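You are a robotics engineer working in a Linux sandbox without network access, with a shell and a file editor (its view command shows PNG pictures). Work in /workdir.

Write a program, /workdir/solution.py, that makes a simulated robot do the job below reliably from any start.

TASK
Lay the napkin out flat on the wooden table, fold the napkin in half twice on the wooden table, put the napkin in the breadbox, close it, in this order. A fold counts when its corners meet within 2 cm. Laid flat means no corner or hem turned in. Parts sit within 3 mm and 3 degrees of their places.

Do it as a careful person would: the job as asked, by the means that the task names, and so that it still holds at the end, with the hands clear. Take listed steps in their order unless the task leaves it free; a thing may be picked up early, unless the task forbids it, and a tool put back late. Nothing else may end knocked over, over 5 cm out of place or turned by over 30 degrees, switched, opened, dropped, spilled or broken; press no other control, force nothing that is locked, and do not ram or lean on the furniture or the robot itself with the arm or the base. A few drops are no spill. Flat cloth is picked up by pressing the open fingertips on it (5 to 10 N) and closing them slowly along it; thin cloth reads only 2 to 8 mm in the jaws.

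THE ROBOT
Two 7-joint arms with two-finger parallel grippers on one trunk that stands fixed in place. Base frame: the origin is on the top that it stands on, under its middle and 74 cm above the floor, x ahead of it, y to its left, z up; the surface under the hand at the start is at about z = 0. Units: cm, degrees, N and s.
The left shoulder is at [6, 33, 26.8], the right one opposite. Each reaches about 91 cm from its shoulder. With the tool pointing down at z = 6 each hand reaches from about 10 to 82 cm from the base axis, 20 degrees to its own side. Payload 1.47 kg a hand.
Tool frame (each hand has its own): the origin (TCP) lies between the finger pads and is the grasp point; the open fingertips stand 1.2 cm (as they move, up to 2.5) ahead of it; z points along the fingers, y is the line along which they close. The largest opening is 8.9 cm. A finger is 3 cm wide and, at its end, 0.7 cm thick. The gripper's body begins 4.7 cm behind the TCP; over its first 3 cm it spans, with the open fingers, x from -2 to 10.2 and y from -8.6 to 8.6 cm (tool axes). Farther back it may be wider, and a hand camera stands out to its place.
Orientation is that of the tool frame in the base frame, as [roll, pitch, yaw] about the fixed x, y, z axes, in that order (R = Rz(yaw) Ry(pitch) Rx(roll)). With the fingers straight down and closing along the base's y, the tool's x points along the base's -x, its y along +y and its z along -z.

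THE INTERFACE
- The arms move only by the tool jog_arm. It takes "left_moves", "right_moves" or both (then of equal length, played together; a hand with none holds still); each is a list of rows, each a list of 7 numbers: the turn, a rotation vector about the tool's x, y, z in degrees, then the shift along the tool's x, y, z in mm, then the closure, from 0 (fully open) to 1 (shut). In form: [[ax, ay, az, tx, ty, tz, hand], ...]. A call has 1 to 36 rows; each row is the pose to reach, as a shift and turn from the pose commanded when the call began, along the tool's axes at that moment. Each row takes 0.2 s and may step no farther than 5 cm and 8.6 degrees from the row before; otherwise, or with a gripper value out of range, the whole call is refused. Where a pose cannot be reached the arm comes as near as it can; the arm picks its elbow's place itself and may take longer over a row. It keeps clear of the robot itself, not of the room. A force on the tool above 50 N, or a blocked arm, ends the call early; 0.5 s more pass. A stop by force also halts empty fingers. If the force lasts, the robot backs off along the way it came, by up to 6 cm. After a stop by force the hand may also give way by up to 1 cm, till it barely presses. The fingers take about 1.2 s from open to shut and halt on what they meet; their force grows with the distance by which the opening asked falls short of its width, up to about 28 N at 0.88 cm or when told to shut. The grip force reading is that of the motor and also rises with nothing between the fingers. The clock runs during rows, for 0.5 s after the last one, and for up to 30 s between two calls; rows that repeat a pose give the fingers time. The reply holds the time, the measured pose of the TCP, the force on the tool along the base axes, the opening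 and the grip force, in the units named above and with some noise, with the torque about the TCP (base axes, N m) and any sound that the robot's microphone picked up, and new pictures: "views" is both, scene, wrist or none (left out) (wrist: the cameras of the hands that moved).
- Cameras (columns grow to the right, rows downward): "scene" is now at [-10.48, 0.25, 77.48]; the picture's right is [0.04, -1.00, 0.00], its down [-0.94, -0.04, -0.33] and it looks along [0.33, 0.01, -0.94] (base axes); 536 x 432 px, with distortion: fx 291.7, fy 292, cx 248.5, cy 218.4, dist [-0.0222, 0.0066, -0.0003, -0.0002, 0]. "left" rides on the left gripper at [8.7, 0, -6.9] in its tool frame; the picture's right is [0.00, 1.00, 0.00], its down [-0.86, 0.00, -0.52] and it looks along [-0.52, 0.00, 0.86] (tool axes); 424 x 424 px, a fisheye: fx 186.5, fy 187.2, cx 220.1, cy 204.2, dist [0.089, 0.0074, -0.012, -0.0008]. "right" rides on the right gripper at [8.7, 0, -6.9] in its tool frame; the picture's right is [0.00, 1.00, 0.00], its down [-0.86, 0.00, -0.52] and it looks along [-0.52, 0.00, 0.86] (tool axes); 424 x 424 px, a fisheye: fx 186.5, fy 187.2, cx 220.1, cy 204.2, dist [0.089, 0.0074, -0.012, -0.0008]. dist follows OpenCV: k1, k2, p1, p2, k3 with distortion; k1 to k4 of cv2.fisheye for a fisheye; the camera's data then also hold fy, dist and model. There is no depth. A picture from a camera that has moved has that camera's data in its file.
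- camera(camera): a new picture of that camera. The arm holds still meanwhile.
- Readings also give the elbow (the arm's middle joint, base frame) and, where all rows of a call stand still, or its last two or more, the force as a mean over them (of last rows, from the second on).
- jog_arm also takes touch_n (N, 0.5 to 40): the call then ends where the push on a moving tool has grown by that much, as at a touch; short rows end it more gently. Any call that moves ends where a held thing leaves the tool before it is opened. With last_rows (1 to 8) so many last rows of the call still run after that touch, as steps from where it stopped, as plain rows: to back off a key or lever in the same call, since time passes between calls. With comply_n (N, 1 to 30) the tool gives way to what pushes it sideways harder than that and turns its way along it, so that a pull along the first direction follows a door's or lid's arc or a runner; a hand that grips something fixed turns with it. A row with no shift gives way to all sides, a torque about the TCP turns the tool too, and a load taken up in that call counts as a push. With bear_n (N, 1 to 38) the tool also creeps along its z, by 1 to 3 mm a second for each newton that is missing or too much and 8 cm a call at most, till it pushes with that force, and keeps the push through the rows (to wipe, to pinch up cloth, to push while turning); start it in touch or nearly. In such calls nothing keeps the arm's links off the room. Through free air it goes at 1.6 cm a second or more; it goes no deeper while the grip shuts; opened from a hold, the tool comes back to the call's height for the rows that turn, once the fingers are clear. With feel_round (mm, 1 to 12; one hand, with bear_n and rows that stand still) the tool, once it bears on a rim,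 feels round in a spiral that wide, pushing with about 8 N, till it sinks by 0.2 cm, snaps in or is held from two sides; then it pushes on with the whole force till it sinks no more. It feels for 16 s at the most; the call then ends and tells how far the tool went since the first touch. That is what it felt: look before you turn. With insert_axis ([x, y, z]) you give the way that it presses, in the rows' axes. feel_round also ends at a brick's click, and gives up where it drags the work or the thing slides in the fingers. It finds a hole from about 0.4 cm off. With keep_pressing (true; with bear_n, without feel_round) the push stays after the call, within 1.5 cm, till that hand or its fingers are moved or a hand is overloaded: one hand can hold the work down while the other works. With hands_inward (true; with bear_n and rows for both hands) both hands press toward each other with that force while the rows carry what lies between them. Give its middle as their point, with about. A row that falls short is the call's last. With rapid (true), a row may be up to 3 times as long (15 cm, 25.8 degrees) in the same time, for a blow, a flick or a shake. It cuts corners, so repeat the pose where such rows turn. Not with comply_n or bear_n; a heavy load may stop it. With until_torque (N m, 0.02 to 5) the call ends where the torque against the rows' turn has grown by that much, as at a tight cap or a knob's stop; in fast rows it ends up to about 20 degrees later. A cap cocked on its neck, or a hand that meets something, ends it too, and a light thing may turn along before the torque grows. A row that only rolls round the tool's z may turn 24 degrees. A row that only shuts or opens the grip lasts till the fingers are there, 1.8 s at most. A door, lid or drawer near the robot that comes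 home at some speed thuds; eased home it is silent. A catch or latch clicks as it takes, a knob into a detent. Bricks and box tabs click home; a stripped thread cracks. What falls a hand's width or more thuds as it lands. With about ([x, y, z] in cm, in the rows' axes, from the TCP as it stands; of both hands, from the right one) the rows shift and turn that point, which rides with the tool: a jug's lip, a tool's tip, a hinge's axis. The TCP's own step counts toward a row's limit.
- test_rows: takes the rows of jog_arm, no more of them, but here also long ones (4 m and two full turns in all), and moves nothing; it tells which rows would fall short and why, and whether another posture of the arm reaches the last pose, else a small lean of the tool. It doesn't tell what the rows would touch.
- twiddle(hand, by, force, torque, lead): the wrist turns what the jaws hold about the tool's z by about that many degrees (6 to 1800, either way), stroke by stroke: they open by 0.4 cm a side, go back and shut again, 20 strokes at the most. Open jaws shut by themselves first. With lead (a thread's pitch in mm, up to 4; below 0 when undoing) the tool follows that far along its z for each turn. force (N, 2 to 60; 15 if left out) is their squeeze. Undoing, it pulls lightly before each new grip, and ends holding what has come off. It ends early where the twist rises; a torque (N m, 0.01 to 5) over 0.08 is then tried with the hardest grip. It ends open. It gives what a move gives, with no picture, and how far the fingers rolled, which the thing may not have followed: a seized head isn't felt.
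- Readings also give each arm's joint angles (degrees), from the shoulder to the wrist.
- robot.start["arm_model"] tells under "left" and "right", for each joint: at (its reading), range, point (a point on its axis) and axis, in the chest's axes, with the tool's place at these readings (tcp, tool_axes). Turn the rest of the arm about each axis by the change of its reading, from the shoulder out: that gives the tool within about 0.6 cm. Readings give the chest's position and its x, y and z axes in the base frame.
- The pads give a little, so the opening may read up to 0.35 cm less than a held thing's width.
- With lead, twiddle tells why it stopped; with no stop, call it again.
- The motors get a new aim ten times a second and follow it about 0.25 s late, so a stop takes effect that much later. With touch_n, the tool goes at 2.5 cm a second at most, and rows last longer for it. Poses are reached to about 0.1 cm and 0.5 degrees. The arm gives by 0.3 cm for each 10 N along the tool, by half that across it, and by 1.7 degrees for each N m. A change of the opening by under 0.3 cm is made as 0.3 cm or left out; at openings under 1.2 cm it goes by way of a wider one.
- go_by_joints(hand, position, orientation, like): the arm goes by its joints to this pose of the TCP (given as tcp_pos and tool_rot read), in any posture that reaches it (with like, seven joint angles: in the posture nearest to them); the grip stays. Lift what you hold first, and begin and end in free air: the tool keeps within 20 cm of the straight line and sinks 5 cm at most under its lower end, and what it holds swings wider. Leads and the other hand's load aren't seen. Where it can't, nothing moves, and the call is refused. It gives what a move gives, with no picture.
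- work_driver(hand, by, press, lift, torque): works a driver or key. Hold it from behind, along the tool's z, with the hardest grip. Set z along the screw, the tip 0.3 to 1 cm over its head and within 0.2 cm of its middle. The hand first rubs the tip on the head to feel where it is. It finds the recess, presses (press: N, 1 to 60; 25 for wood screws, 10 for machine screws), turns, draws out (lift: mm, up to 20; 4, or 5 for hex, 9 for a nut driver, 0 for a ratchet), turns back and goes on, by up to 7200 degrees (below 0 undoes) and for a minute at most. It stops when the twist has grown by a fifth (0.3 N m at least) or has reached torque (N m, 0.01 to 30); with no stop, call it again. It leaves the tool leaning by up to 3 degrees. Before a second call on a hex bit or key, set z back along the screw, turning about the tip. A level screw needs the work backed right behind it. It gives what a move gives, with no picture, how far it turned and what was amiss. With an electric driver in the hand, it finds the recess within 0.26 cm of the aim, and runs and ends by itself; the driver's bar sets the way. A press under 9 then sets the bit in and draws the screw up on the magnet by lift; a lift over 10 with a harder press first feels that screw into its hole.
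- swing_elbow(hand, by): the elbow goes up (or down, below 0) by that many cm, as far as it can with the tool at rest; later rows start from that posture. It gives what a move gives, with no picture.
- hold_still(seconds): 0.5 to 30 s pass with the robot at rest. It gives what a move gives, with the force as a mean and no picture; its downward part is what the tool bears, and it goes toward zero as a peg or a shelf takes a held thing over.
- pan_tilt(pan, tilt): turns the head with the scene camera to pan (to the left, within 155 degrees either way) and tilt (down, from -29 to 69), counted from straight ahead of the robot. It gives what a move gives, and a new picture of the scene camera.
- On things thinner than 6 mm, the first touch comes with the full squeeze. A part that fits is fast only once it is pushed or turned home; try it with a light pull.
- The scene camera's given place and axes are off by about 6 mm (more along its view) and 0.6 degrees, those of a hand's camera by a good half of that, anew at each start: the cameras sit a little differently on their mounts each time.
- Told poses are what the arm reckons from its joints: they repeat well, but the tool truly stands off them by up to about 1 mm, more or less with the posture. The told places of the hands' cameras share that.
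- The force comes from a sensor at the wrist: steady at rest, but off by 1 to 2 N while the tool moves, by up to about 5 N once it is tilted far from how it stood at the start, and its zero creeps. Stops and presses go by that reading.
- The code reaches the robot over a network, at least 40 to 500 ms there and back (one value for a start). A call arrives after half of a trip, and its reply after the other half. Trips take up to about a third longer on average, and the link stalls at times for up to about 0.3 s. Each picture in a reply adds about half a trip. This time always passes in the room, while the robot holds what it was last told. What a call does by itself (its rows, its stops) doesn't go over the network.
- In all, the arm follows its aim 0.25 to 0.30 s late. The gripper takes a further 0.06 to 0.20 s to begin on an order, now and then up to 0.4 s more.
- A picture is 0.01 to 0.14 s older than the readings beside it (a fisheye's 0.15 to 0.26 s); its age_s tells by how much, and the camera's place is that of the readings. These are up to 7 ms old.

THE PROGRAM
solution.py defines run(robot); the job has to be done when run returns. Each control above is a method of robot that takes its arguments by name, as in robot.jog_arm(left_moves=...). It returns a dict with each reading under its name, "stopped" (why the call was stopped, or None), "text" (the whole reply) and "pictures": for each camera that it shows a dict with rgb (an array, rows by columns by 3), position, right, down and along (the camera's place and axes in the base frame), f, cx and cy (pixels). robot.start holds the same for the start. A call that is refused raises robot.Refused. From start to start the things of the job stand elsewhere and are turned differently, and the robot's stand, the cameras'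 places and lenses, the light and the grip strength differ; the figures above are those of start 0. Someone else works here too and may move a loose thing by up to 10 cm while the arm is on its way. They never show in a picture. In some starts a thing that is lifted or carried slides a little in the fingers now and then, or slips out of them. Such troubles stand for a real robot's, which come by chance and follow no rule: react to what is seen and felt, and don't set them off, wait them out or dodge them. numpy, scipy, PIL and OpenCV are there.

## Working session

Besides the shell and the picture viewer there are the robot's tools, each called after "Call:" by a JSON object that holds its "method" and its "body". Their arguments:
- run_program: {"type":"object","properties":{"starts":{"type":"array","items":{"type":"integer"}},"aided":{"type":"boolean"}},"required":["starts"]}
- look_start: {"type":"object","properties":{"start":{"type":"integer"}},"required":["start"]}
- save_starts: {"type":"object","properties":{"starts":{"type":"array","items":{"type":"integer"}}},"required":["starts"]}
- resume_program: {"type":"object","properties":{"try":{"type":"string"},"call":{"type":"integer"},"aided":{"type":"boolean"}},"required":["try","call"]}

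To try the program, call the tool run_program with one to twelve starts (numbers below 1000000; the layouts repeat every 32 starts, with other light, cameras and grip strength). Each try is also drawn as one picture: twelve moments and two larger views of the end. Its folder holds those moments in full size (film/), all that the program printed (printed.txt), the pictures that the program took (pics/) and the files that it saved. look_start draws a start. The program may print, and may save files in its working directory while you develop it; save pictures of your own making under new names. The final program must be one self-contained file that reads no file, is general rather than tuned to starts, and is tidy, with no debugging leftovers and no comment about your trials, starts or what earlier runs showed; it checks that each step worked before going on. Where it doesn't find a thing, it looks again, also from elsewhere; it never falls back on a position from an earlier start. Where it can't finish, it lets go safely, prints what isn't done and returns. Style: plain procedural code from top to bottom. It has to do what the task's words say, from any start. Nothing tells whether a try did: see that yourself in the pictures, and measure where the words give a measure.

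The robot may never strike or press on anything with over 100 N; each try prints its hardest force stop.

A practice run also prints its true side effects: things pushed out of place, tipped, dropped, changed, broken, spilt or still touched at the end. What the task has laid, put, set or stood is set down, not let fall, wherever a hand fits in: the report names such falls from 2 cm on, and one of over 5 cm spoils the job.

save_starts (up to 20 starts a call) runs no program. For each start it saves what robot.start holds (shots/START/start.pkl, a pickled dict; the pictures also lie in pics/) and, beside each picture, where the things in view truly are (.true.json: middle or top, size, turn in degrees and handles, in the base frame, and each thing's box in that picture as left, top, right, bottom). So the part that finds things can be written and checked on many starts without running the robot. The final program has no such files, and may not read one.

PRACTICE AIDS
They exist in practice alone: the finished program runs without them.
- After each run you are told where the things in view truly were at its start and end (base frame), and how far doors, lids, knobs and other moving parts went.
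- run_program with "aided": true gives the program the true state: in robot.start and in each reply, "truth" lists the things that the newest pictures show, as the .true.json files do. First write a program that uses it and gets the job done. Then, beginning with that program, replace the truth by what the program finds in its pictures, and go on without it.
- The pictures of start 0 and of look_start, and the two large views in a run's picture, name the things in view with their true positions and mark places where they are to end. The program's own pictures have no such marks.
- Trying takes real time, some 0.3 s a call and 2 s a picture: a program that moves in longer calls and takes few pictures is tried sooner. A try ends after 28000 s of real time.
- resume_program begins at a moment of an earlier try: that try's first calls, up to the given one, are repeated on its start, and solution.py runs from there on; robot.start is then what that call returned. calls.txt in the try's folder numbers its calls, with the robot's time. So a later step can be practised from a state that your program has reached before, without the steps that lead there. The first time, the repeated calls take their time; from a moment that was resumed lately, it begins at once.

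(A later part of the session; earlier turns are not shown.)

```bash
cd /workdir/dev; sed -n 1,520p main.py
```

```text
CLOTH, NEAR, TURNED = 33.6, 23.0, 0.95
TAIL, RIDGE, SKEW = 1.2, 3.7, 50
BITE = TAIL + RIDGE


SIDES = (("left", 1), ("right", -1))


class Trouble(Exception):
    pass


def at(q, z):
    return np.r_[q[:2], z, q[3:]]


def off(q, xy, dz=0.0):
    return q + np.r_[xy, dz, 0, 0, 0]


def width(h):
    return S["last"][h + "_grip_width"]


def picture(h, tag):
    pic = corrected(note(S["robot"].camera(camera=h))["pictures"][h], S["mount"][h])
    keep(pic, tag)
    return pic


def go(h, pose, grip=None):
    """Through free air to the pose; by the joints if the elbow has wandered or the turn is long."""
    if h == "left" and pose[1] < S["right"][1] + 24 and S["right"][1] > -44:
        rise()
        go("right", P([29, -50], 22, -45), 0)
    joints = S["last"][h + "_joint angles"]
    if abs(joints[2]) > 40 or abs(joints[4]) > 50 or abs(twist(h, pose, pose[3]) - twist(h, S[h], S[h][3])) > 150:
        swing(h, pose)
    grips = None if grip is None else {h: grip}
    if move({h: [pose, pose]}, 4.5, 8.3, curved=True, grips=grips)["stopped"]:
        raise Trouble(f"the {h} hand was stopped on its way")
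    if np.linalg.norm(S[h][:3] - pose[:3]) > 1.5:
        swing(h, pose)
        if np.linalg.norm(S[h][:3] - pose[:3]) > 1.5:
            raise Trouble(f"the {h} hand can't get to {pose[:3].round()}")
        move({h: pose}, grips=grips)


def rise(z=14):
    """Lifts the low hands; the right one first comes out from under the left arm."""
    if S["right"][1] > 26:
        move({"right": at(off(S["right"], [3, 22 - S["right"][1]]), max(S["right"][2], 8))})
    low = {h: at(S[h], z) for h in HANDS if S[h][2] < z - 3}
    if low:
        move(low)


def park_right():
    if S["right"][1] > -44 and np.abs(S["right"] - P([32, -24], 20, -45)).max() > 1.5:
        go("right", P([32, -24], 20, -45), 0)


def zone():
    """The free stretch of table between the box and the lid."""
    half = lambda q: SIDE / 2 * np.abs(unit(q[2])).sum()
    return S["box"][1] + half(S["box"]), S["lid"][1] - half(S["lid"])


def update_things(view):
    for name, top in (("box", RIM), ("lid", PLATE)):
        if np.linalg.norm(view["eye"][:2] - S[name][:2]) < 48:
            score, place = find_square(view, top, S[name])
            if score > 0.27:
                if np.linalg.norm(place[:2] - S[name][:2]) > 2:
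                    log("   MOVED", name, S[name].round(1), place.round(1), round(score, 2))
                S[name] = place


def look(tag, xy=None, z=27, cam=0):
    rise()
    park_right()
    go("left", P([37, zone()[0] + 20] if xy is None else xy, z, cam), 0)
    view = top_view(picture("left", tag), 0.4)
    show(tag); nap()
    return view


def survey_table():
    S["mount"] = {}
    move({"left": shifted("left", dz=0.2), "right": P([36, -16], 28, 150)}, grips={"left": 0, "right": 0})
    swing("right", P([34, -26], 24, -20))
    swing("left", P([40, 2], 30, 0))
    for h in HANDS:
        pic = snap(h, "mount")
        error, quality = mount_error(pic)
        log("mount", h, error.round(2), round(quality, 2))
        S["mount"][h] = error if quality > 0.25 else np.zeros(3)
    for y in (2, 50, 25, 65, -15):
        go("left", P([40, y], 30, 0))
        view = top_view(picture("left", "zone"), 0)
        for near in ([40, y - 16], [40, y + 6]):
            place = find_square(view, 3, find_square(view, 3, near)[1])[1]
            name = "lid" if find_knob(view, place, 7)[0] > 0.3 else "box"
            score, place = find_square(view, PLATE if name == "lid" else RIM, place)
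            log("  square", name, round(score, 2), place.round(1))
            if score > 0.35 and name not in S:
                S[name] = place
        if "edge" not in S and "box" in S and far_edge(view, S["box"][1] + 17, S["box"][1] + 42):
            S["edge"] = far_edge(view, S["box"][1] + 17, S["box"][1] + 42) - 0.8
        if cloth_mask(view).any():
            S["seen"] = outline(cloth_mask(view)).mean(0)
        if all(k in S for k in ("box", "lid", "edge")):
            log("  table", S["box"], S["lid"], S["edge"]); lid_truth()
            return True
    return False


def over(xy):
    """Where the left hand best looks down on a place from."""
    out = np.asarray(xy) - BASE["left"]
    if xy[1] > 42 and xy[0] < 28:
        return BASE["left"] + unit(min(angle(out), 85) - 5) * max(31, np.linalg.norm(out)), 22, min(angle(out), 85) + 65
    return np.array([np.clip(xy[0], 36, 45), max(xy[1], -20)]), 27, 0


def find_napkin(tag):
    """The rim of the napkin, from a view that shows as much of it as can be had."""
    best = None
    for place in (S.pop("seen", None), None, np.array([12.0, 58.0]), np.array([34.0, -10.0]), np.array([40.0, 55.0])):
        for _ in range(2):
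            view = look(tag, *(() if place is None else over(place)))
            update_things(view)
            mask = cloth_mask(view)
            if mask.sum() * RES**2 < 25:
                break
            rim = survey(view, mask)
            if best is None or rim["seen"].mean() > best["seen"].mean():
                best = rim
            if rim["seen"].mean() > 0.93:
                return rim
            place = (rim["rim"].min(0) + rim["rim"].max(0)) / 2
        if best is not None:
            return best
    raise Trouble("the napkin is not in sight")


def surface(xy):
    """Height of what lies under a fingertip here, or None where a finger can't press."""
    for name, inner, top in (("box", SIDE / 2 - 3, 0.6), ("lid", SIDE / 2 + 1, PLATE)):
        d = np.abs(np.array([unit(S[name][2]), unit(S[name][2] + 90)]) @ (xy - S[name][:2])).max()
        if d < inner:
            return None if name == "lid" and d < 5 else top
        if name == "box" and d < SIDE / 2 + 2:
            return None
    return None if xy[0] > S["edge"] + 0.3 else 0.0


def can_pinch(h, tip, out):
    xy = tip - BITE * unit(out)
    heights = [surface(xy), surface(tip - unit(out) * TAIL)]
    clear = np.linalg.norm(xy) > 14 and (np.linalg.norm(xy - BASE["right"]) > 20 if h == "left" else xy[1] < 27)
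    return None not in heights and heights[0] == heights[1] and 19.5 < np.linalg.norm(xy - BASE[h]) < 73 and clear


def hold(h, xy, z, cam):
    """Like air, within the wrist's range; a hand leans away from its own base when close to it, the right one also from the left arm."""
    roll = twist(h, S[h], S[h][3]) + wrap(twist(h, xy, cam) - twist(h, S[h], S[h][3]))
    out = xy - BASE[h]
    pose = air(h, xy, z, angle(out) + np.clip(roll, -162, 162))
    pose[4:] += unit(angle(out)) * 2.4 * max(0, NEAR - np.hypot(np.linalg.norm(out), z - 3))
    if h == "right" and xy[0] < 36:
        pose[5] = min(pose[5], -np.clip(xy[1] - 26, 0, 10))
    return pose


def reach_down(spots, opening, rolls=None):
    """Brings each hand just over its spot, given with its camera's bearing; it leans only so that both fingertips stay level."""
    poses, close = {}, len(spots) == 2 and np.linalg.norm(spots["left"][0] - spots["right"][0]) < 16
    for h, (xy, cam) in spots.items():
        out = xy - BASE[h]
        lean = air(h, xy, 3, cam)[4:] + out / np.linalg.norm(out) * 2.4 * max(0, NEAR - np.linalg.norm(out))
        share = lean @ unit(cam) / (np.linalg.norm(lean) + 1e-9)
        poses[h] = P(xy, (surface(xy) or 0) + 3.2, cam, unit(cam) * (np.linalg.norm(lean) * share / max(share**2, 0.4) + 8 * (close and h == "left")) + (rolls[h] if rolls else 0))
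    if len(spots) == 2 or "left" in spots:
        rise(11)
    for h in HANDS:
        if h in poses:
            go(h, at(poses[h], 11), closure(opening))
    move({h: at(q, 7.5) for h, q in poses.items()})
    move(poses, 1.0, touch_n=10)
    if any(np.linalg.norm(S[h][:3] - q[:3]) > 1.2 for h, q in poses.items()):
        show("short", *poses)
        raise Trouble("a hand could not get down to the napkin")


def press(hands, force, half):
    """Presses the fingertips down, half apart from the middle, and rolls each hand until both of its fingers bear."""
    rest, roll = S["last"], dict.fromkeys(hands, 0.0)
    for rows in (6, 3, 3, 3, 3):
        r = play({h: [S[h] + np.r_[0, 0, 0, 0, roll[h] * unit(S[h][3] + 90)]] * rows for h in hands}, bear_n=force)
        shares = {}
        for h in hands:
            f, m = (np.subtract(r[h + key], rest[h + key]) for key in ("_force", "_moment"))
            shares[h] = (100 * np.array([-m[1], m[0]]) - 2.3 * f[:2]) @ unit(S[h][3] + 90) / max(f[2], 3) / half
            roll[h] = -2.8 / half * np.clip(shares[h], -1, 1)
        log("     press", *(f"{h} {shares[h]:.2f} z {S[h][2]:.2f}" for h in hands))
        if max(map(abs, shares.values())) < 0.45:
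            break


def pinch(tips, ridge=RIDGE, tail=TAIL, force=8, step=0.0):
    """tips: for each hand, a tip of the cloth, the bearing in which it points, and the bearing of the hand's camera. The outer finger presses on the tip and draws it to the inner one."""
    reach_down({h: (xy - unit(out) * (tail + ridge / 2), cam) for h, (xy, out, cam) in tips.items()}, ridge, {h: unit(tips[h][1]) * np.degrees(step / ridge) for h in tips})
    press(tips, force, ridge / 2 + 0.35)
    widths = list(np.linspace(ridge, 0, 9)[1:]) + [0]
    play({h: [off(S[h], -unit(tips[h][1]) * (ridge - w) * 0.45) for w in widths] for h in tips}, grips={h: [closure(w) for w in widths] for h in tips}, bear_n=force)
    show("pinch", *tips)
    S["out"].update({h: tips[h][1] - S[h][3] for h in tips})
    if any(width(h) < 0.1 for h in tips):
        nap()
        raise Trouble("a pinch came up empty")


def outward(h):
    """The bearing of the tip that this hand holds."""
    return S[h][3] + S["out"][h]


def carry(goals, step=4.0, **kw):
    r = move(goals, step, **kw)
    if (r["stopped"] and "touch_n" not in kw) or any(width(h) < 0.05 for h in goals):
        show("lost", *goals)
        raise Trouble("the napkin was lost or a hand was stopped")


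def let_go(hands, opening=3.0):
    play({h: [S[h]] for h in hands}, grips={h: closure(opening) for h in hands})


def unpinch(hands, opening=RIDGE + 1.2, force=4):
    """The pinch in reverse: presses the fingertips down and draws the ridge flat."""
    play({h: [S[h]] * 5 for h in hands}, bear_n=force)
    widths = [0] + list(np.linspace(0, opening, 9)[1:]) + [opening]
    play({h: [off(S[h], unit(outward(h)) * w * 0.47) for w in widths] for h in hands}, grips={h: [closure(w) for w in widths] for h in hands}, bear_n=force)
    show("unpinched", *hands)
    move({h: shifted(h, dz=9) for h in hands}, step=2.5)


def recover():
    """Sets down whatever is still held and opens the hands."""
    try:
        set_down()
    except Trouble:
        pass
    let_go(HANDS)


def set_down():
    held = [h for h in HANDS if S["grip"][h] > 0.97 and width(h) > 0.1]
    if any(S[h][2] > 7 for h in held):
        h = held[0]
        let_go([other for other in HANDS if other != h])
        if h == "left":
            move({"right": shifted("right", dy=-8, dz=max(0, 14 - S["right"][2]))})
            park_right()
            draw_in()
        else:
            move({"left": shifted("left", dy=8, dz=max(0, 14 - S["left"][2]))})
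            go("left", P([42, zone()[0] + 52], 24, 0))
            y, cam = zone()[0] + 14, S[h][3]
            move({h: [air(h, [S["edge"] + dx, y], z, cam) for dx, z in ((-14, 42), (3, 38), (3, 26), (-8, 15), (-36, 4.5))]})
    elif held and max(S[h][2] for h in held) < 3.6:
        unpinch(held)


def cam_for(h, tip, out):
    """The camera's bearing for a pinch: the one that keeps it ahead of the hands in the carry, if the wrist allows."""
    cam = out - 90 * dict(SIDES)[h]
    return cam if abs(twist(h, tip, cam)) < 150 else cam + 180


def lift(z):
    """The left hand's way up with what it holds, clear of its own shoulder."""
    q = S["left"]
    out = q[:2] - BASE["left"]
    return [at(q, min(q[2] + 10, z)), air("left", BASE["left"] + unit(angle(out)) * np.clip(np.linalg.norm(out), 34, 45), z, q[3])]


def draw_in():
    """Hangs what the left hand holds over the table's far edge and draws it in, so that its lowest corner comes to lie free."""
    h, y0 = "left", zone()[0]
    start, end = np.array([S["edge"] + 4, y0 + 36]), np.array([S["edge"] - 37, y0 + 5.5])
    carry({h: lift(47) + [air(h, start, 45, 10)]}, 4.5, curved=True)
    carry({h: [air(h, start + (end - start) * t, z, 10 - 50 * t) for t, z in ((0, 28), (0.25, 17), (0.6, 9), (1, 4.5))]}, 4)
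    S["used"] = S["used"][:1] + [end]


def drape(tip, out):
    pinch({"left": (tip, out, cam_for("left", tip, out))}, 4.6)
    S["used"] = [tip]
    draw_in()
    let_go(["left"])


def abreast(mid, z, line, gap, cams):
    """Both hands on a line of this bearing from the right one to the left one."""
    return {h: hold(h, mid + side * unit(line) * gap / 2, z, cams[h]) + np.r_[0, 0, 0, 0, unit(cams[h]) * 9 * (gap < 16 and h == "left")] for h, side in (("left", 1), ("right", -1))}


def together(*stages):
    return {h: [s[h] for s in stages] for h in HANDS}


def line_of(right, left):
    return 90 + wrap(angle(left[:2] - right[:2]) - 90)


def span():
    """The middle between the hands, the bearing from the right one to the left one, and their distance."""
    return (S["left"][:2] + S["right"][:2]) / 2, line_of(S["right"], S["left"]), np.linalg.norm(S["left"][:2] - S["right"][:2])


def middle():
    """Where the napkin is laid out: along the far edge, with all its corners in reach."""
    return np.array([S["edge"] - 17.8, max(zone()[0] + 20, min(33, 33 - 1.6 * (S["edge"] - 54.3)))])


def spread(side, skew, widest=0.0):
    """Hangs the napkin between the hands, draws it taut up to the widest gap, and lays it out: toward the far edge (side 1) or from over it (side -1). skew: the bearing of the held tips from the held edge's outer side."""
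    mid, line, gap = span()
    turns = {h: wrap(90 - 90 * side + side * s * skew - outward(h)) for h, s in SIDES}
    cams = {h: S[h][3] for h in HANDS}
    stage = lambda xy, z, t, slack=0.4: abreast(np.array(xy), z, line + (90 - line) * t, gap - slack, {h: cams[h] + turns[h] * t for h in HANDS})
    centre = middle()
    centre[1] = max(centre[1], zone()[0] + 5 + max(gap, widest) / 2)
    first = mid + 10 * side * unit(line + 90)
    first[0] = np.clip(first[0], 28, 46)
    high = np.array([S["edge"] - (24 if side > 0 else 12), centre[1]])
    carry(together(stage(mid, 7, 0), stage(first, 23, 0.5), stage(high, 35, 1)), 3)
    if widest > gap + 1:
        r = move(stage(high, 35, 1, gap - widest), 0.25, touch_n=2.5)
        log("   stretch", round(gap, 1), "to", round(span()[2], 1), "of", round(widest, 1), bool(r["stopped"])); show("taut", *HANDS)
        gap = span()[2] - 0.6 * bool(r["stopped"])
    end = centre + [side * (CLOTH / 2 - BITE * unit(skew)[0]), max(0, 13 - gap / 2)]
    end[0] = max(end[0], 22)
    hang = np.array([max(21.5, end[0] - 32) if side > 0 else S["edge"] + 3, end[1]])
    carry(together(stage(hang, 36, 1), stage(hang, 36, 1)), 3)
    path = ((0, 34.5), (0.08, 32.5), (0.22, 29.5), (0.53, 20), (0.84, 9)) if side > 0 else ((0, 25), (0.22, 17), (0.7, 8))
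    brush = [stage(end - [side * back, 0], z, 1, slack) for back, z, slack in ((0.8, 6, 0), (0.8, 5.6, 0), (2.1, 4.6, 1.6), (3.2, 3.5, 3), (3.2, 3.2, 3), (0, 3.1, 0), (0, 3.1, 0))]
    carry(together(*[stage(hang + (end - hang) * t, z, 1) for t, z in path], *brush), 3)
    show("down", *HANDS)
    unpinch(HANDS)


def corner_near(rim, guess, out, span=7.0):
    """Where the two edges that leave a corner meet, or None if they aren't seen."""
    normals, levels = [], []
    for side in (1, -1):
        t, n = unit(out + 180 + 45 * side), unit(out - 45 * side)
        s, d = (rim - guess) @ t, (rim - guess) @ n
        near = (s > 2.5) & (s < span) & (np.abs(d) < np.minimum(s - 0.5, 3.5))
        if near.sum() < 10:
            return None
        normals.append(n)
        levels.append(guess @ n + np.median(d[near]))
    return np.linalg.solve(normals, levels)


def rectangle(rim):
    """The corners of a roughly oblong rim by their bearings, its yaw, its four sides, and how far each corner's tip falls short."""
    if len(rim) < 100:
        raise Trouble("the napkin is not in sight")
    box = cv2.boxPoints(cv2.minAreaRect(rim.astype(np.float32))).astype(float)
    yaw = wrap(angle(box[1] - box[0]), 90)
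    corners, short = {}, {}
    for out in (45, 135, -135, -45):
        c = box[np.argmax(box @ unit(out + yaw))]
        for _ in range(2):
            better = corner_near(rim, c, out + yaw, 9)
            c = c if better is None else better
        corners[out], short[out] = c, c @ unit(out + yaw) - (rim @ unit(out + yaw)).max()
    c = np.array(list(corners.values()))
    sides = np.linalg.norm(c - np.roll(c, -1, 0), axis=1)
    area = cv2.contourArea(rim.astype(np.float32))
    dent = max(cv2.pointPolygonTest(c.astype(np.float32), tuple(map(float, p)), True) for p in rim[::3])
    log("   rect", {k: v.round(1).tolist() for k, v in corners.items()}, "yaw", round(yaw), "sides", sides.round(1), "short", np.round(list(short.values()), 1), "area", round(area), "dent", round(dent, 1))
    return {"corners": corners, "yaw": yaw, "sides": sides, "short": short, "area": area, "dent": dent}


def nearly_open(r):
    return 31 < r["sides"].min() and r["sides"].max() < 37 and r["area"] > 1020


def lies_open(r):
    return r["sides"].min() > CLOTH - 0.9 and r["area"] > 0.975 * CLOTH**2 and r["dent"] < 1.3


def lies_well(r):
    """Whether the hands can get at it for the first fold."""
    c = r["corners"]
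    return abs(r["yaw"]) < 15 and all(can_pinch(h, c[out * s], out * s + r["yaw"]) for h, s in SIDES for out in (45, 135))


def corner_close(corner, out):
    """A corner as seen from straight above and near, and how far its tip falls short of it."""
    go("left", P(corner - 8 * unit(out), 12, out), 0)
    rim = outline(cloth_mask(top_view(picture("left", f"c{out:.0f}"), 0.1)))
    for _ in range(2):
        better = corner_near(rim, corner, out, 8)
        if better is None:
            return corner, 9.0
        corner = better
    return corner, ((corner - rim[np.linalg.norm(rim - corner, axis=1) < 7]) @ unit(out)).min(initial=9.0)


def stroke(corner, out):
    """Pins a corner with one finger and strokes its curled tip flat with the other."""
    h, spot = "left", corner - 4.2 * unit(out)
    reach_down({h: (spot, cam_for(h, spot, out))}, 1.2, {h: -1.5 * unit(out)})
    widths = [1.2] * 5 + [2, 3, 4, 5, 6, 6]
    play({h: [off(S[h], unit(out) * (w - 1.2) / 2) for w in widths]}, grips={h: [closure(w) for w in widths]}, bear_n=3)
    show("stroked", h)
    move({h: shifted(h, dz=7)}, 3.5)


def inspect(r):
    """The rectangle again, with each corner looked at closely, and stroked if it is curled."""
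    corners, short = {}, {}
    for c in (135, 45, -45, -135):
        corners[c], short[c] = corner_close(r["corners"][c], c + r["yaw"])
        if 0.78 < short[c] < 1.7:
            log("   curled", c, round(short[c], 2)); nap()
            stroke(corners[c], c + r["yaw"])
            corners[c], short[c] = corner_close(corners[c], c + r["yaw"])
    log("   close", {k: v.round(1).tolist() for k, v in corners.items()}, "short", np.round(list(short.values()), 2), "diag", np.round([np.linalg.norm(corners[c] - corners[c - 180]) - short[c] - short[c - 180] for c in (45, 135)], 2)); nap()
    return {**r, "corners": corners, "short": short}


def square_up(r):
    """Pulls the shorter diagonal till both are alike, or the folds' corners would pass each other by; tells whether it had to."""
    c = {out: xy - r["short"][out] * unit(out + r["yaw"]) for out, xy in r["corners"].items()}
    (least, a), (most, _) = sorted((np.linalg.norm(c[a] - c[a - 180]), a) for a in (45, 135))
    if most - least < 0.65:
        return False
    outs = {"left": angle(c[a] - c[a - 180]), "right": angle(c[a - 180] - c[a])}
    spots = {h: c[end] - 4.0 * unit(outs[h]) for h, end in (("left", a), ("right", a - 180))}
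    reach_down({h: (spots[h], cam_for(h, spots[h], outs[h])) for h in HANDS}, 0.4)
    play({h: [S[h]] * 5 for h in HANDS}, bear_n=4)
    pull = np.linspace(0, (most - least) / 4 + 0.25, 7)[[1, 2, 3, 4, 5, 6, 6, 6]]
    play({h: [off(S[h], unit(outs[h]) * t) for t in pull] for h in HANDS}, bear_n=4)
    show("pulled", *HANDS)
    move({h: shifted(h, dz=6) for h in HANDS}, 2.5)
    return True


def open_hem(r, turned):
    """The hem by which to draw an open napkin in. The table's edge combs the two trailing corners out, so the right hem is taken when that brings a turned-in corner round toward them."""
    faces = (-90, 180) if -135 in turned or (135 in turned and -45 not in turned) else (180, -90)
    for face in faces:
        pair = {}
        for h, s in SIDES:
            c = wrap(face - 45 * s)
            pair[h] = (r["corners"][c] - unit(c + r["yaw"]) * np.clip(r["short"][c] - 0.6, 0, 6), face + r["yaw"] - s * SKEW)
        if all(can_pinch(h, *pair[h]) for h in HANDS) and line_of(pair["right"][0], pair["left"][0]) < 197:
            return pair


def assign(a, b):
    """The ways in which the two hands can take these two tips, each with the side to which the edge from a to b then faces."""
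    for (right, left), side in (((a, b), 1), ((b, a), -1)):
        line = line_of(right[0], left[0])
        if -20 < line < 197 and can_pinch("right", *right) and can_pinch("left", *left):
            yield {"right": right, "left": left}, side, abs(line - 90)


def best_hem(sv):
    """The best hem on the rim that the two hands can take: its score, their tips with the bearings for the pinches, the side to which it faces, and its length."""
    o, n = sv["rim"], len(sv["rim"])
    ends = tips(sv, 35)
    best = (0, None, 0, 0)
    for a in ends:
        for b in ends:
            i, j = a["i"], b["i"]
            run = np.arange(i, i + (j - i) % n) % n
            length, chord = 0.2 * len(run), np.linalg.norm(o[j] - o[i])
            if not 23 < chord < 35.5 or length > min(chord / 0.86, 38):
                continue
            share = sv["hem"][run[10:-10]].mean()
            score, grips = share - 0.04 * abs(chord - 33), []
            for t, way in ((a, 1), (b, -1)):
                along = angle(o[(t["i"] + 40 * way) % n] - o[(t["i"] + 8 * way) % n])
                diagonal = along + 180 + way * 45
                tip = corner_near(o, t["at"] + 0.5 * unit(diagonal), diagonal)
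                short = 2.0 if tip is None else (tip - t["at"]) @ unit(diagonal)
                square = abs(short - 0.5) < 0.6 and t["bend"] < 105
                score += min(t["runs"][way > 0], 8) / 60 - 0.1 * np.clip(short - 0.8, 0, 1.5)
                grips.append((tip, along + 180 + way * (90 - SKEW)) if square else (t["at"] - 0.3 * unit(t["out"]), t["out"]))
            log("   hem?", o[i].round(1), o[j].round(1), round(chord, 1), round(share, 2), round(score, 2))
            for pair, side, turn in assign(*grips):
                merit = score - 0.0007 * turn - 0.06 * side - 0.08 * (side == S.get("side"))
                if share > 0.6 and merit > best[0]:
                    best = (merit, pair, side, chord)
    return best


def long_way(sv):
    """The two ends of a napkin that lies drawn out along its diagonal, one of them a little way along a hem, so that the two flaps between them are unlike."""
    o, n = sv["rim"], len(sv["rim"])
    far = np.linalg.norm(o[::3, None] - o[::3], axis=2)
    if far.max() < 36:
        return None
    ends = [3 * i for i in np.unravel_index(far.argmax(), far.shape)]
    options = []
    for i, j in (ends, ends[::-1]):
        for way in (1, -1):
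            run = min((hem_from(sv, j, way) - j) * way % n, 45)
            k = (j + way * run) % n
            axis = angle(o[k] - o[i])
```

```bash
cd /workdir/dev; sed -n 520,860p main.py
```

```text
            axis = angle(o[k] - o[i])
            out = axis if run < 25 else axis + wrap(sv["heading"][(k - 8 * way) % n] - 90 - axis) * 0.7
            for pair, _, _ in assign((o[i] + 0.3 * unit(axis), axis + 180), (o[k] - 0.3 * unit(out), out)):
                options.append((run + 15 * (np.linalg.norm(o[j] - S["used"][-1]) > 15), pair))
    return max(options, key=lambda t: t[0])[1] if options else None


def best_tip(sv):
    """The place to hang the napkin from, a free corner if there is one, and its bearing."""
    o = sv["rim"]
    centre = o.mean(0)
    options = [(t["at"], t["out"], min(t["bend"], 90) / 10 + np.minimum(t["runs"], 7).sum()) for t in tips(sv, 40)]
    options += [(o[i], sv["heading"][i] - 90, -10) for i in range(0, len(o), 10)]
    options += [(p + unit(out) * BITE, out, -30) for p in (centre + o[::20]) / 2 for out in (0, 90)]
    merit = lambda t: t[2] + 0.5 * np.linalg.norm(t[0] - centre) + (1.5 if centre[0] < 24 else 0) * (t[0][0] - centre[0]) - 2 * max(0, 22 - np.linalg.norm(t[0] - BITE * unit(t[1]) - BASE["left"])) - 12 * sum(np.linalg.norm(t[0] - q) < 8 for q in S["used"])
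    options = [t for t in options if can_pinch("left", t[0], t[1])]
    if not options:
        raise Trouble("no part of the napkin can be reached")
    return max(options, key=merit)[:2]


def take(pair):
    pinch({h: (*grip, cam_for(h, *grip)) for h, grip in pair.items()})


def lay_flat(last=None):
    """Works the napkin open until it lies flat and square, and gives its rectangle."""
    before, pulls = 0, 0
    while S["rounds"] > 0 and time.time() - S["t0"] < S["real"]:
        S["rounds"] -= 1
        try:
            if zone()[1] < middle()[1] + 20 and (last or zone()[1] - zone()[0] < 46):
                push_lid_aside()
            sv = find_napkin("u%02d" % (ROUNDS - S["rounds"]))
            r = rectangle(sv["rim"])
            turned = [c for c, short in r["short"].items() if short > 1.6]
            if lies_open(r) and lies_well(r) and not turned:
                r = inspect(r)
                turned = [c for c, short in r["short"].items() if short > TURNED]
                if not turned:
                    if pulls == 2 or not square_up(r):
                        return r
                    pulls += 1
                    continue
            merit, hem, side, chord = best_hem(sv)
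            ends = long_way(sv) if last == "drape" else None
            pair = open_hem(r, turned) if nearly_open(r) else None
            if pair:
                log("-> open", turned, pair)
                last, before, pulls, S["side"] = "spread", 0, 0, -1
                take(pair)
                spread(-1, SKEW)
            elif hem and r["area"] > 340 and (last or r["area"] > 450) and merit > (0.58 if ends else 0.45) and (last != "spread" or r["area"] > min(before + 40, 950)):
                log("-> spread", round(merit, 2), side, hem)
                last, before, S["side"] = "spread", r["area"], side
                take(hem)
                spread(side, SKEW, (chord < 32) * (CLOTH - 2 * BITE * unit(SKEW)[1]))
            elif ends:
                log("-> long way", ends)
                last, S["side"] = "long", 0
                take(ends)
                spread(-1, 90, min(span()[2] + 5, 38))
            else:
                tip, out = best_tip(sv)
                log("-> drape", tip.round(1), round(out))
                last = "drape"
                drape(tip, out)
        except Trouble as e:
            log("   TROUBLE:", e)
            before = 0
            recover()
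    raise Trouble("the napkin would not lie flat")


def folded(tag, xy, z):
    return rectangle(outline(cloth_mask(look(tag, xy, z))))


def over_middle(r, face, cams, opening, shift=0.0):
    """Presses the open fingers astride the middles of two opposite sides, the left hand on the one that faces this way."""
    ends = {h: (r["corners"][wrap(f + 45)] + r["corners"][wrap(f - 45)]) / 2 for h, f in (("left", face), ("right", face + 180))}
    line = angle(ends["left"] - ends["right"])
    spots = {h: ends[h] - 1.7 * s * unit(line) + shift * unit(line + 90) for h, s in SIDES}
    log("   spots", spots, round(line, 1))
    reach_down({h: (spots[h], line + cams[h]) for h in HANDS}, opening)
    press(HANDS, 8, opening / 2 + 0.35)


def gather(start, end, rows):
    """Closes both hands' pressed fingers along the cloth."""
    widths = list(np.linspace(start, end, rows)[1:]) + [end]
    play({h: [S[h]] * rows for h in HANDS}, grips={h: [closure(w) for w in widths] for h in HANDS}, bear_n=8)
    show("ridge", *HANDS)
    if any(width(h) < 0.1 for h in HANDS):
        raise Trouble("a pinch came up empty")


def held_line(pull=0.1):
    """Gives a function for the two hands' poses as they carry a line between them: its middle, height and bearing, and the hands' lean."""
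    (_, line, gap), cams = span(), {h: S[h][3] for h in HANDS}
    return lambda xy, z, to, lean=(0, 0), pull=pull: {h: q + np.r_[0, 0, 0, 0, lean] for h, q in abreast(np.asarray(xy, float), z, to, gap + pull, {h: cams[h] + to - line for h in HANDS}).items()}


def leave(way, reach):
    """Lets go of a crease and draws the hands off it this way, laying it over."""
    let_go(HANDS, 1.8)
    move({h: [off(S[h], reach * t * unit(way), z) for t, z in ((0.45, 0.5), (1, 1.4), (1.05, 7))] for h in HANDS}, 1.5)


def state(tag):
    if S.get("peek"):
        picture("left", tag)
        if "truth" in S:
            k = np.array(S["truth"]["napkin"]["own_corners"])
            log("  ==", tag, "call", S["n"], "w", width("left"), width("right"), "k0", k[0], "rel0", (k[1:] - k[0]).round(1).tolist(), "top", S["truth"]["napkin"]["top_z"], "max", pairs()[5].round(1))


def fold_once(r):
    """Lifts the napkin by its middle line and draws it in over the table's far edge, which combs the halves together."""
    over_middle(r, 90, {"left": 0, "right": 0}, 5.2)
    gather(5.2, 0, 11); state("Ap")
    (mid, line, _), stage = span(), held_line(0.3)
    x, y = S["edge"], zone()[0] + 19.5
    carry(together(stage(mid, 19, line), stage([x + 3, y], 20, 90), stage([x + 3, y], 20, 90)), 2.5); state("Ah")
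    carry(together(*[stage([x + s, y], z, 90) for s, z in ((3, 9), (-1, 6.5), (-8, 4.4), (-17, 3.4))]), 2); state("Ad")
    leave(180, 4)
    return folded("Aend", [x - 14, y], 24)


def fold_again(r):
    """Gathers the strip's middle into a ridge so tall that the layers bend together, lifts it and trails it down toward the box."""
    over_middle(r, 0, {"left": 0, "right": 180}, 5.6)
    gather(5.6, 3.0, 6)
    play({h: [shifted(h, dz=0.3), shifted(h, dz=0.9)] for h in HANDS}, grips=dict.fromkeys(HANDS, closure(3.4)))
    let_go(HANDS, 8.6)
    press(HANDS, 8, 4.6); state("Bg")
    gather(8.6, 0, 18); state("Bp")
    (mid, line, _), stage = span(), held_line(0.3)
    x, y = S["box"][0], max(zone()[0] + 9, min(mid[1] - 12, 10))
    carry(together(stage(mid, 15.5, line), stage([x, y + 16], 16.5, 0), stage([x, y + 16], 16.5, 0)), 2.5); state("Bh")
    carry(together(*[stage([x, y + s], z, 0) for s, z in ((16, 14.8), (14, 13.4), (10.5, 11.8), (7, 8.8), (3.2, 5.2), (0, 3.3))]), 2); state("Bd")
    leave(-90, 5.5)
    r = folded("Bend", [x - 4, y + 2], 18)
    if S.get("peek"):
        corner_close(r["corners"][45], 45); corner_close(r["corners"][135], 135)
    return r


def stow(r):
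    """Takes the folded napkin by the very edge of its last fold and draws it into the box over the left rim."""
    ends = {"left": r["corners"][-45], "right": r["corners"][-135]}
    line, opening = angle(ends["left"] - ends["right"]), 2.4
    inward = unit(line + 90)
    reach_down({h: (ends[h] - 1.7 * s * unit(line) - 0.2 * inward, line + 90 - 90 * s) for h, s in SIDES}, opening, dict.fromkeys(HANDS, -7 * inward))
    play({h: [S[h]] * 6 for h in HANDS}, bear_n=6)
    widths = [2.0, 1.6, 1.2, 0.8, 0.4, 0, 0, 0]
    play({h: [off(S[h], inward * (opening - w) * 0.45) for w in widths] for h in HANDS}, grips={h: [closure(w) for w in widths] for h in HANDS}, bear_n=6); state("Cp")
    if min(map(width, HANDS)) < 0.1:
        let_go(HANDS, opening)
        raise Trouble("the folded napkin's edge was missed")
    (mid, line, _), stage = span(), held_line(0.2)
    box, yaw = S["box"][:2], S["box"][2]
    left = unit(yaw + 90)
    carry(together(stage(mid - 0.3 * left, 5.5, line), stage(box + 14.5 * left, 8.5, yaw), stage(box + 10 * left, 8.7, yaw)), 2); state("Cr")
    carry(together(*[stage(box + s * left, z, yaw, lean * left) for s, z, lean in ((4, 7, 4), (-3, 4.6, 10), (-8, 3.5, 12), (-8, 3.5, 12))]), 2); state("Cd")
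    let_go(HANDS, 1.8)
    move({h: shifted(h, dy=1.5, dz=12) for h in HANDS}, 2.5)
    go("left", P(box - [4, 0], 19, 0), 0)
    pic = picture("left", "Cend"); nap(); lid_truth()
    return rectangle(outline(cloth_mask(top_view(pic, 1.0))))


def in_box_axes(xy):
    """How far from the box's middle, by the larger of the two ways along its walls."""
    return np.abs((xy - S["box"][:2]) @ unit(S["box"][2] + np.array([0, 90]))).max(-1)


def measure(name):
    """The top of the box or lid as fit_square gives it, seen from straight above."""
    for tries in range(5):
        z = RIM if name == "box" else np.interp(in_box_axes(S["lid"][:2]), [0.5, 1, 11, 13, 23, 24], PLATE + np.array([RIM - 0.6, RIM, RIM, 3, 2.5, 0]))
        spot, high = S[name][:2] - [4, 0], 10 * (tries == 2)
        go("left", P(spot, z + 14 + high, 0), 0)
        pic = picture("left", name)
        seen, knob = find_knob(top_view(pic, z + KNOB), S["lid"], 16 + high) if name == "lid" else (0, None)
        score, place = find_square(top_view(pic, 0), z, *((knob, 3) if seen > 0.3 else (S[name], 12 + high)))
        fit = fit_square(pic, place[:2], place[2], z) if score > 0.25 else None
        log("   measure", name, round(seen, 2), round(score, 2), place.round(1), None if fit is None else fit.round(2)); lid_truth()
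        if score > 0.25:
            S[name] = place if fit is None else fit[:3]
        if fit is not None and not high and np.linalg.norm(fit[:2] - [4, 0] - spot) < 2.5:
            return fit
    raise Trouble(f"the {name} can't be made out")


def take_lid():
    """Grips the lid's knob, and gives the height of the hand at which the lid would stand on the table."""
    for _ in range(4):
        fit = measure("lid")
        pose = P(fit[:2] - KNOB * np.radians(fit[4:]) / 2, fit[3] + KNOB - 0.2, fit[2])
        move({"left": at(pose, pose[2] + 4.5)}, grips={"left": closure(6.5)})
        if not move({"left": pose}, 1.0, touch_n=5)["stopped"]:
            play({"left": [S["left"]] * 2}, grips={"left": 1})
            show("knob", "left")
            if 2.6 < width("left") < 3.7:
                return S["left"][2] - (fit[3] - PLATE) * (fit[3] > PLATE + 0.6)
        leave_lid()
    raise Trouble("the lid's knob was missed")


def leave_lid():
    S["lid"][:2] = S["left"][:2]
    let_go(["left"], 6.5)
    move({"left": shifted("left", dz=6)})


def push_lid_aside():
    """Slides the lid to the left, to make room for the napkin."""
    rise()
    park_right()
    take_lid()
    move({"left": shifted("left", dy=middle()[1] + 22 - zone()[1])}, 2.5)
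    leave_lid()


def beside_box(z):
    return P(S["box"][:2] + (SIDE + 2.5) * unit(S["box"][2] + 90), z, S["box"][2])


def set_lid_beside(low):
    """Takes the held lid off the box and stands it on the table next to it."""
    carry({"left": [at(S["left"], low + RIM + 0.8), beside_box(low + RIM + 0.8), beside_box(low + 1.5)]}, 3)
    move({"left": beside_box(low - 0.5)}, 0.4, touch_n=3)


def seat_lid(low):
    """Carries the held lid over the box, lines it up by sight, and works it down into the rim; tells whether it sank in."""
    h, box = "left", S["box"]
    above = P(box[:2], low + RIM + 0.8, box[2])
    carry({h: [at(S[h], low + 0.8), beside_box(low + 0.8), beside_box(above[2]), above, above]}, 3)
    for _ in range(4):
        fit = fit_square(picture(h, "held"), S[h][:2], S[h][3], S[h][2] - low + PLATE)
        log("   held", None if fit is None else fit.round(2), S[h].round(2)); lid_truth()
        if fit is None:
            break
        miss = box - fit[:3]
        if np.linalg.norm(miss[:2]) < 0.06 and abs(miss[2]) < 0.4:
            break
        goal = S[h] + [miss[0], miss[1], 0, miss[2], 0, 0]
        carry({h: [goal, goal]})
    carry({h: at(S[h], low + RIM - 1.2)}, 0.3, touch_n=3)
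    show("touch", h)
    play({h: [S[h] + [*0.2 * unit(a), 0, 0.6 * unit(2 * a)[1], 0, 0] for a in range(0, 720, 45)] + [S[h]]}, bear_n=4)
    show("wiggled", h); log("   sunk", round(S[h][2] - low - RIM, 2))
    return S[h][2] < low + RIM - 0.3


def close_box():
    """Puts the lid on the box; tells whether it is seen to sit in place."""
    for _ in range(7):
        try:
            if in_box_axes(S["lid"][:2]) < SIDE:
                set_lid_beside(take_lid())
                leave_lid()
            box = measure("box")
            low = take_lid()
            sunk = seat_lid(low)
            if not sunk:
                set_lid_beside(low)
            leave_lid()
            if sunk:
                miss = measure("lid") - box
                log("   seat", miss.round(2))
                if np.linalg.norm(miss[:2]) < 0.3 and abs(miss[2]) < 2.5 and miss[3] < 0.92 and np.linalg.norm(miss[4:]) < 1.3:
                    return True
        except Trouble as e:
            log("   TROUBLE:", e)
            if S["grip"]["left"] > 0.97:
                if width("left") > 2:
                    move({"left": at(S["left"], 3.5)}, 0.5, touch_n=3)
                leave_lid()
    return False


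ROUNDS = 16


def pairs():
    k = np.array(S["truth"]["napkin"]["own_corners"])
    return np.sort(np.linalg.norm(k[:, None] - k, axis=2)[np.triu_indices(4, 1)])


def run(robot):
    begin(robot)
    S.update(rounds=ROUNDS, real=1700, t0=time.time(), used=[], peek=True, out={})
    if not survey_table():
        print("not found")
        return
    job()


def is_strip(r):
    s = r["sides"]
    return abs(r["yaw"]) < 15 and all(16 < s[i] < 18.3 and 32.5 < s[i + 1] < 35.6 for i in (0, 2)) and r["dent"] < 1.6


def is_packet(r):
    return abs(r["yaw"]) < 15 and 15.5 < r["sides"].min() and r["sides"].max() < 20 and r["dent"] < 2.2


def is_stowed(r):
    return 15 < r["sides"].min() and r["sides"].max() < 21 and in_box_axes(np.array(list(r["corners"].values()))).max() < SIDE / 2 - 0.2


def job():
    steps = ((lambda r: lay_flat(), lambda r: True), (fold_once, is_strip), (fold_again, is_packet), (stow, is_stowed))
    done, r = 0, None
    while done < len(steps) and (done or S["rounds"] > 0 and time.time() - S["t0"] < S["real"]):
        step, check = steps[done]
        try:
            r = step(r)
            done = done + 1 if check(r) else 0
        except Trouble as e:
            log("   TROUBLE:", e)
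            recover()
            r = rectangle(find_napkin("again")["rim"])
            S["rounds"] -= 1
            done = 3 if done == 3 and S["rounds"] > -3 and is_packet(r) and in_box_axes(r["corners"][-45]) > SIDE / 2 + 1.5 else 0
        log("DONE", done)
    if done == len(steps):
        log("CLOSED", close_box())
    rise(18)
```

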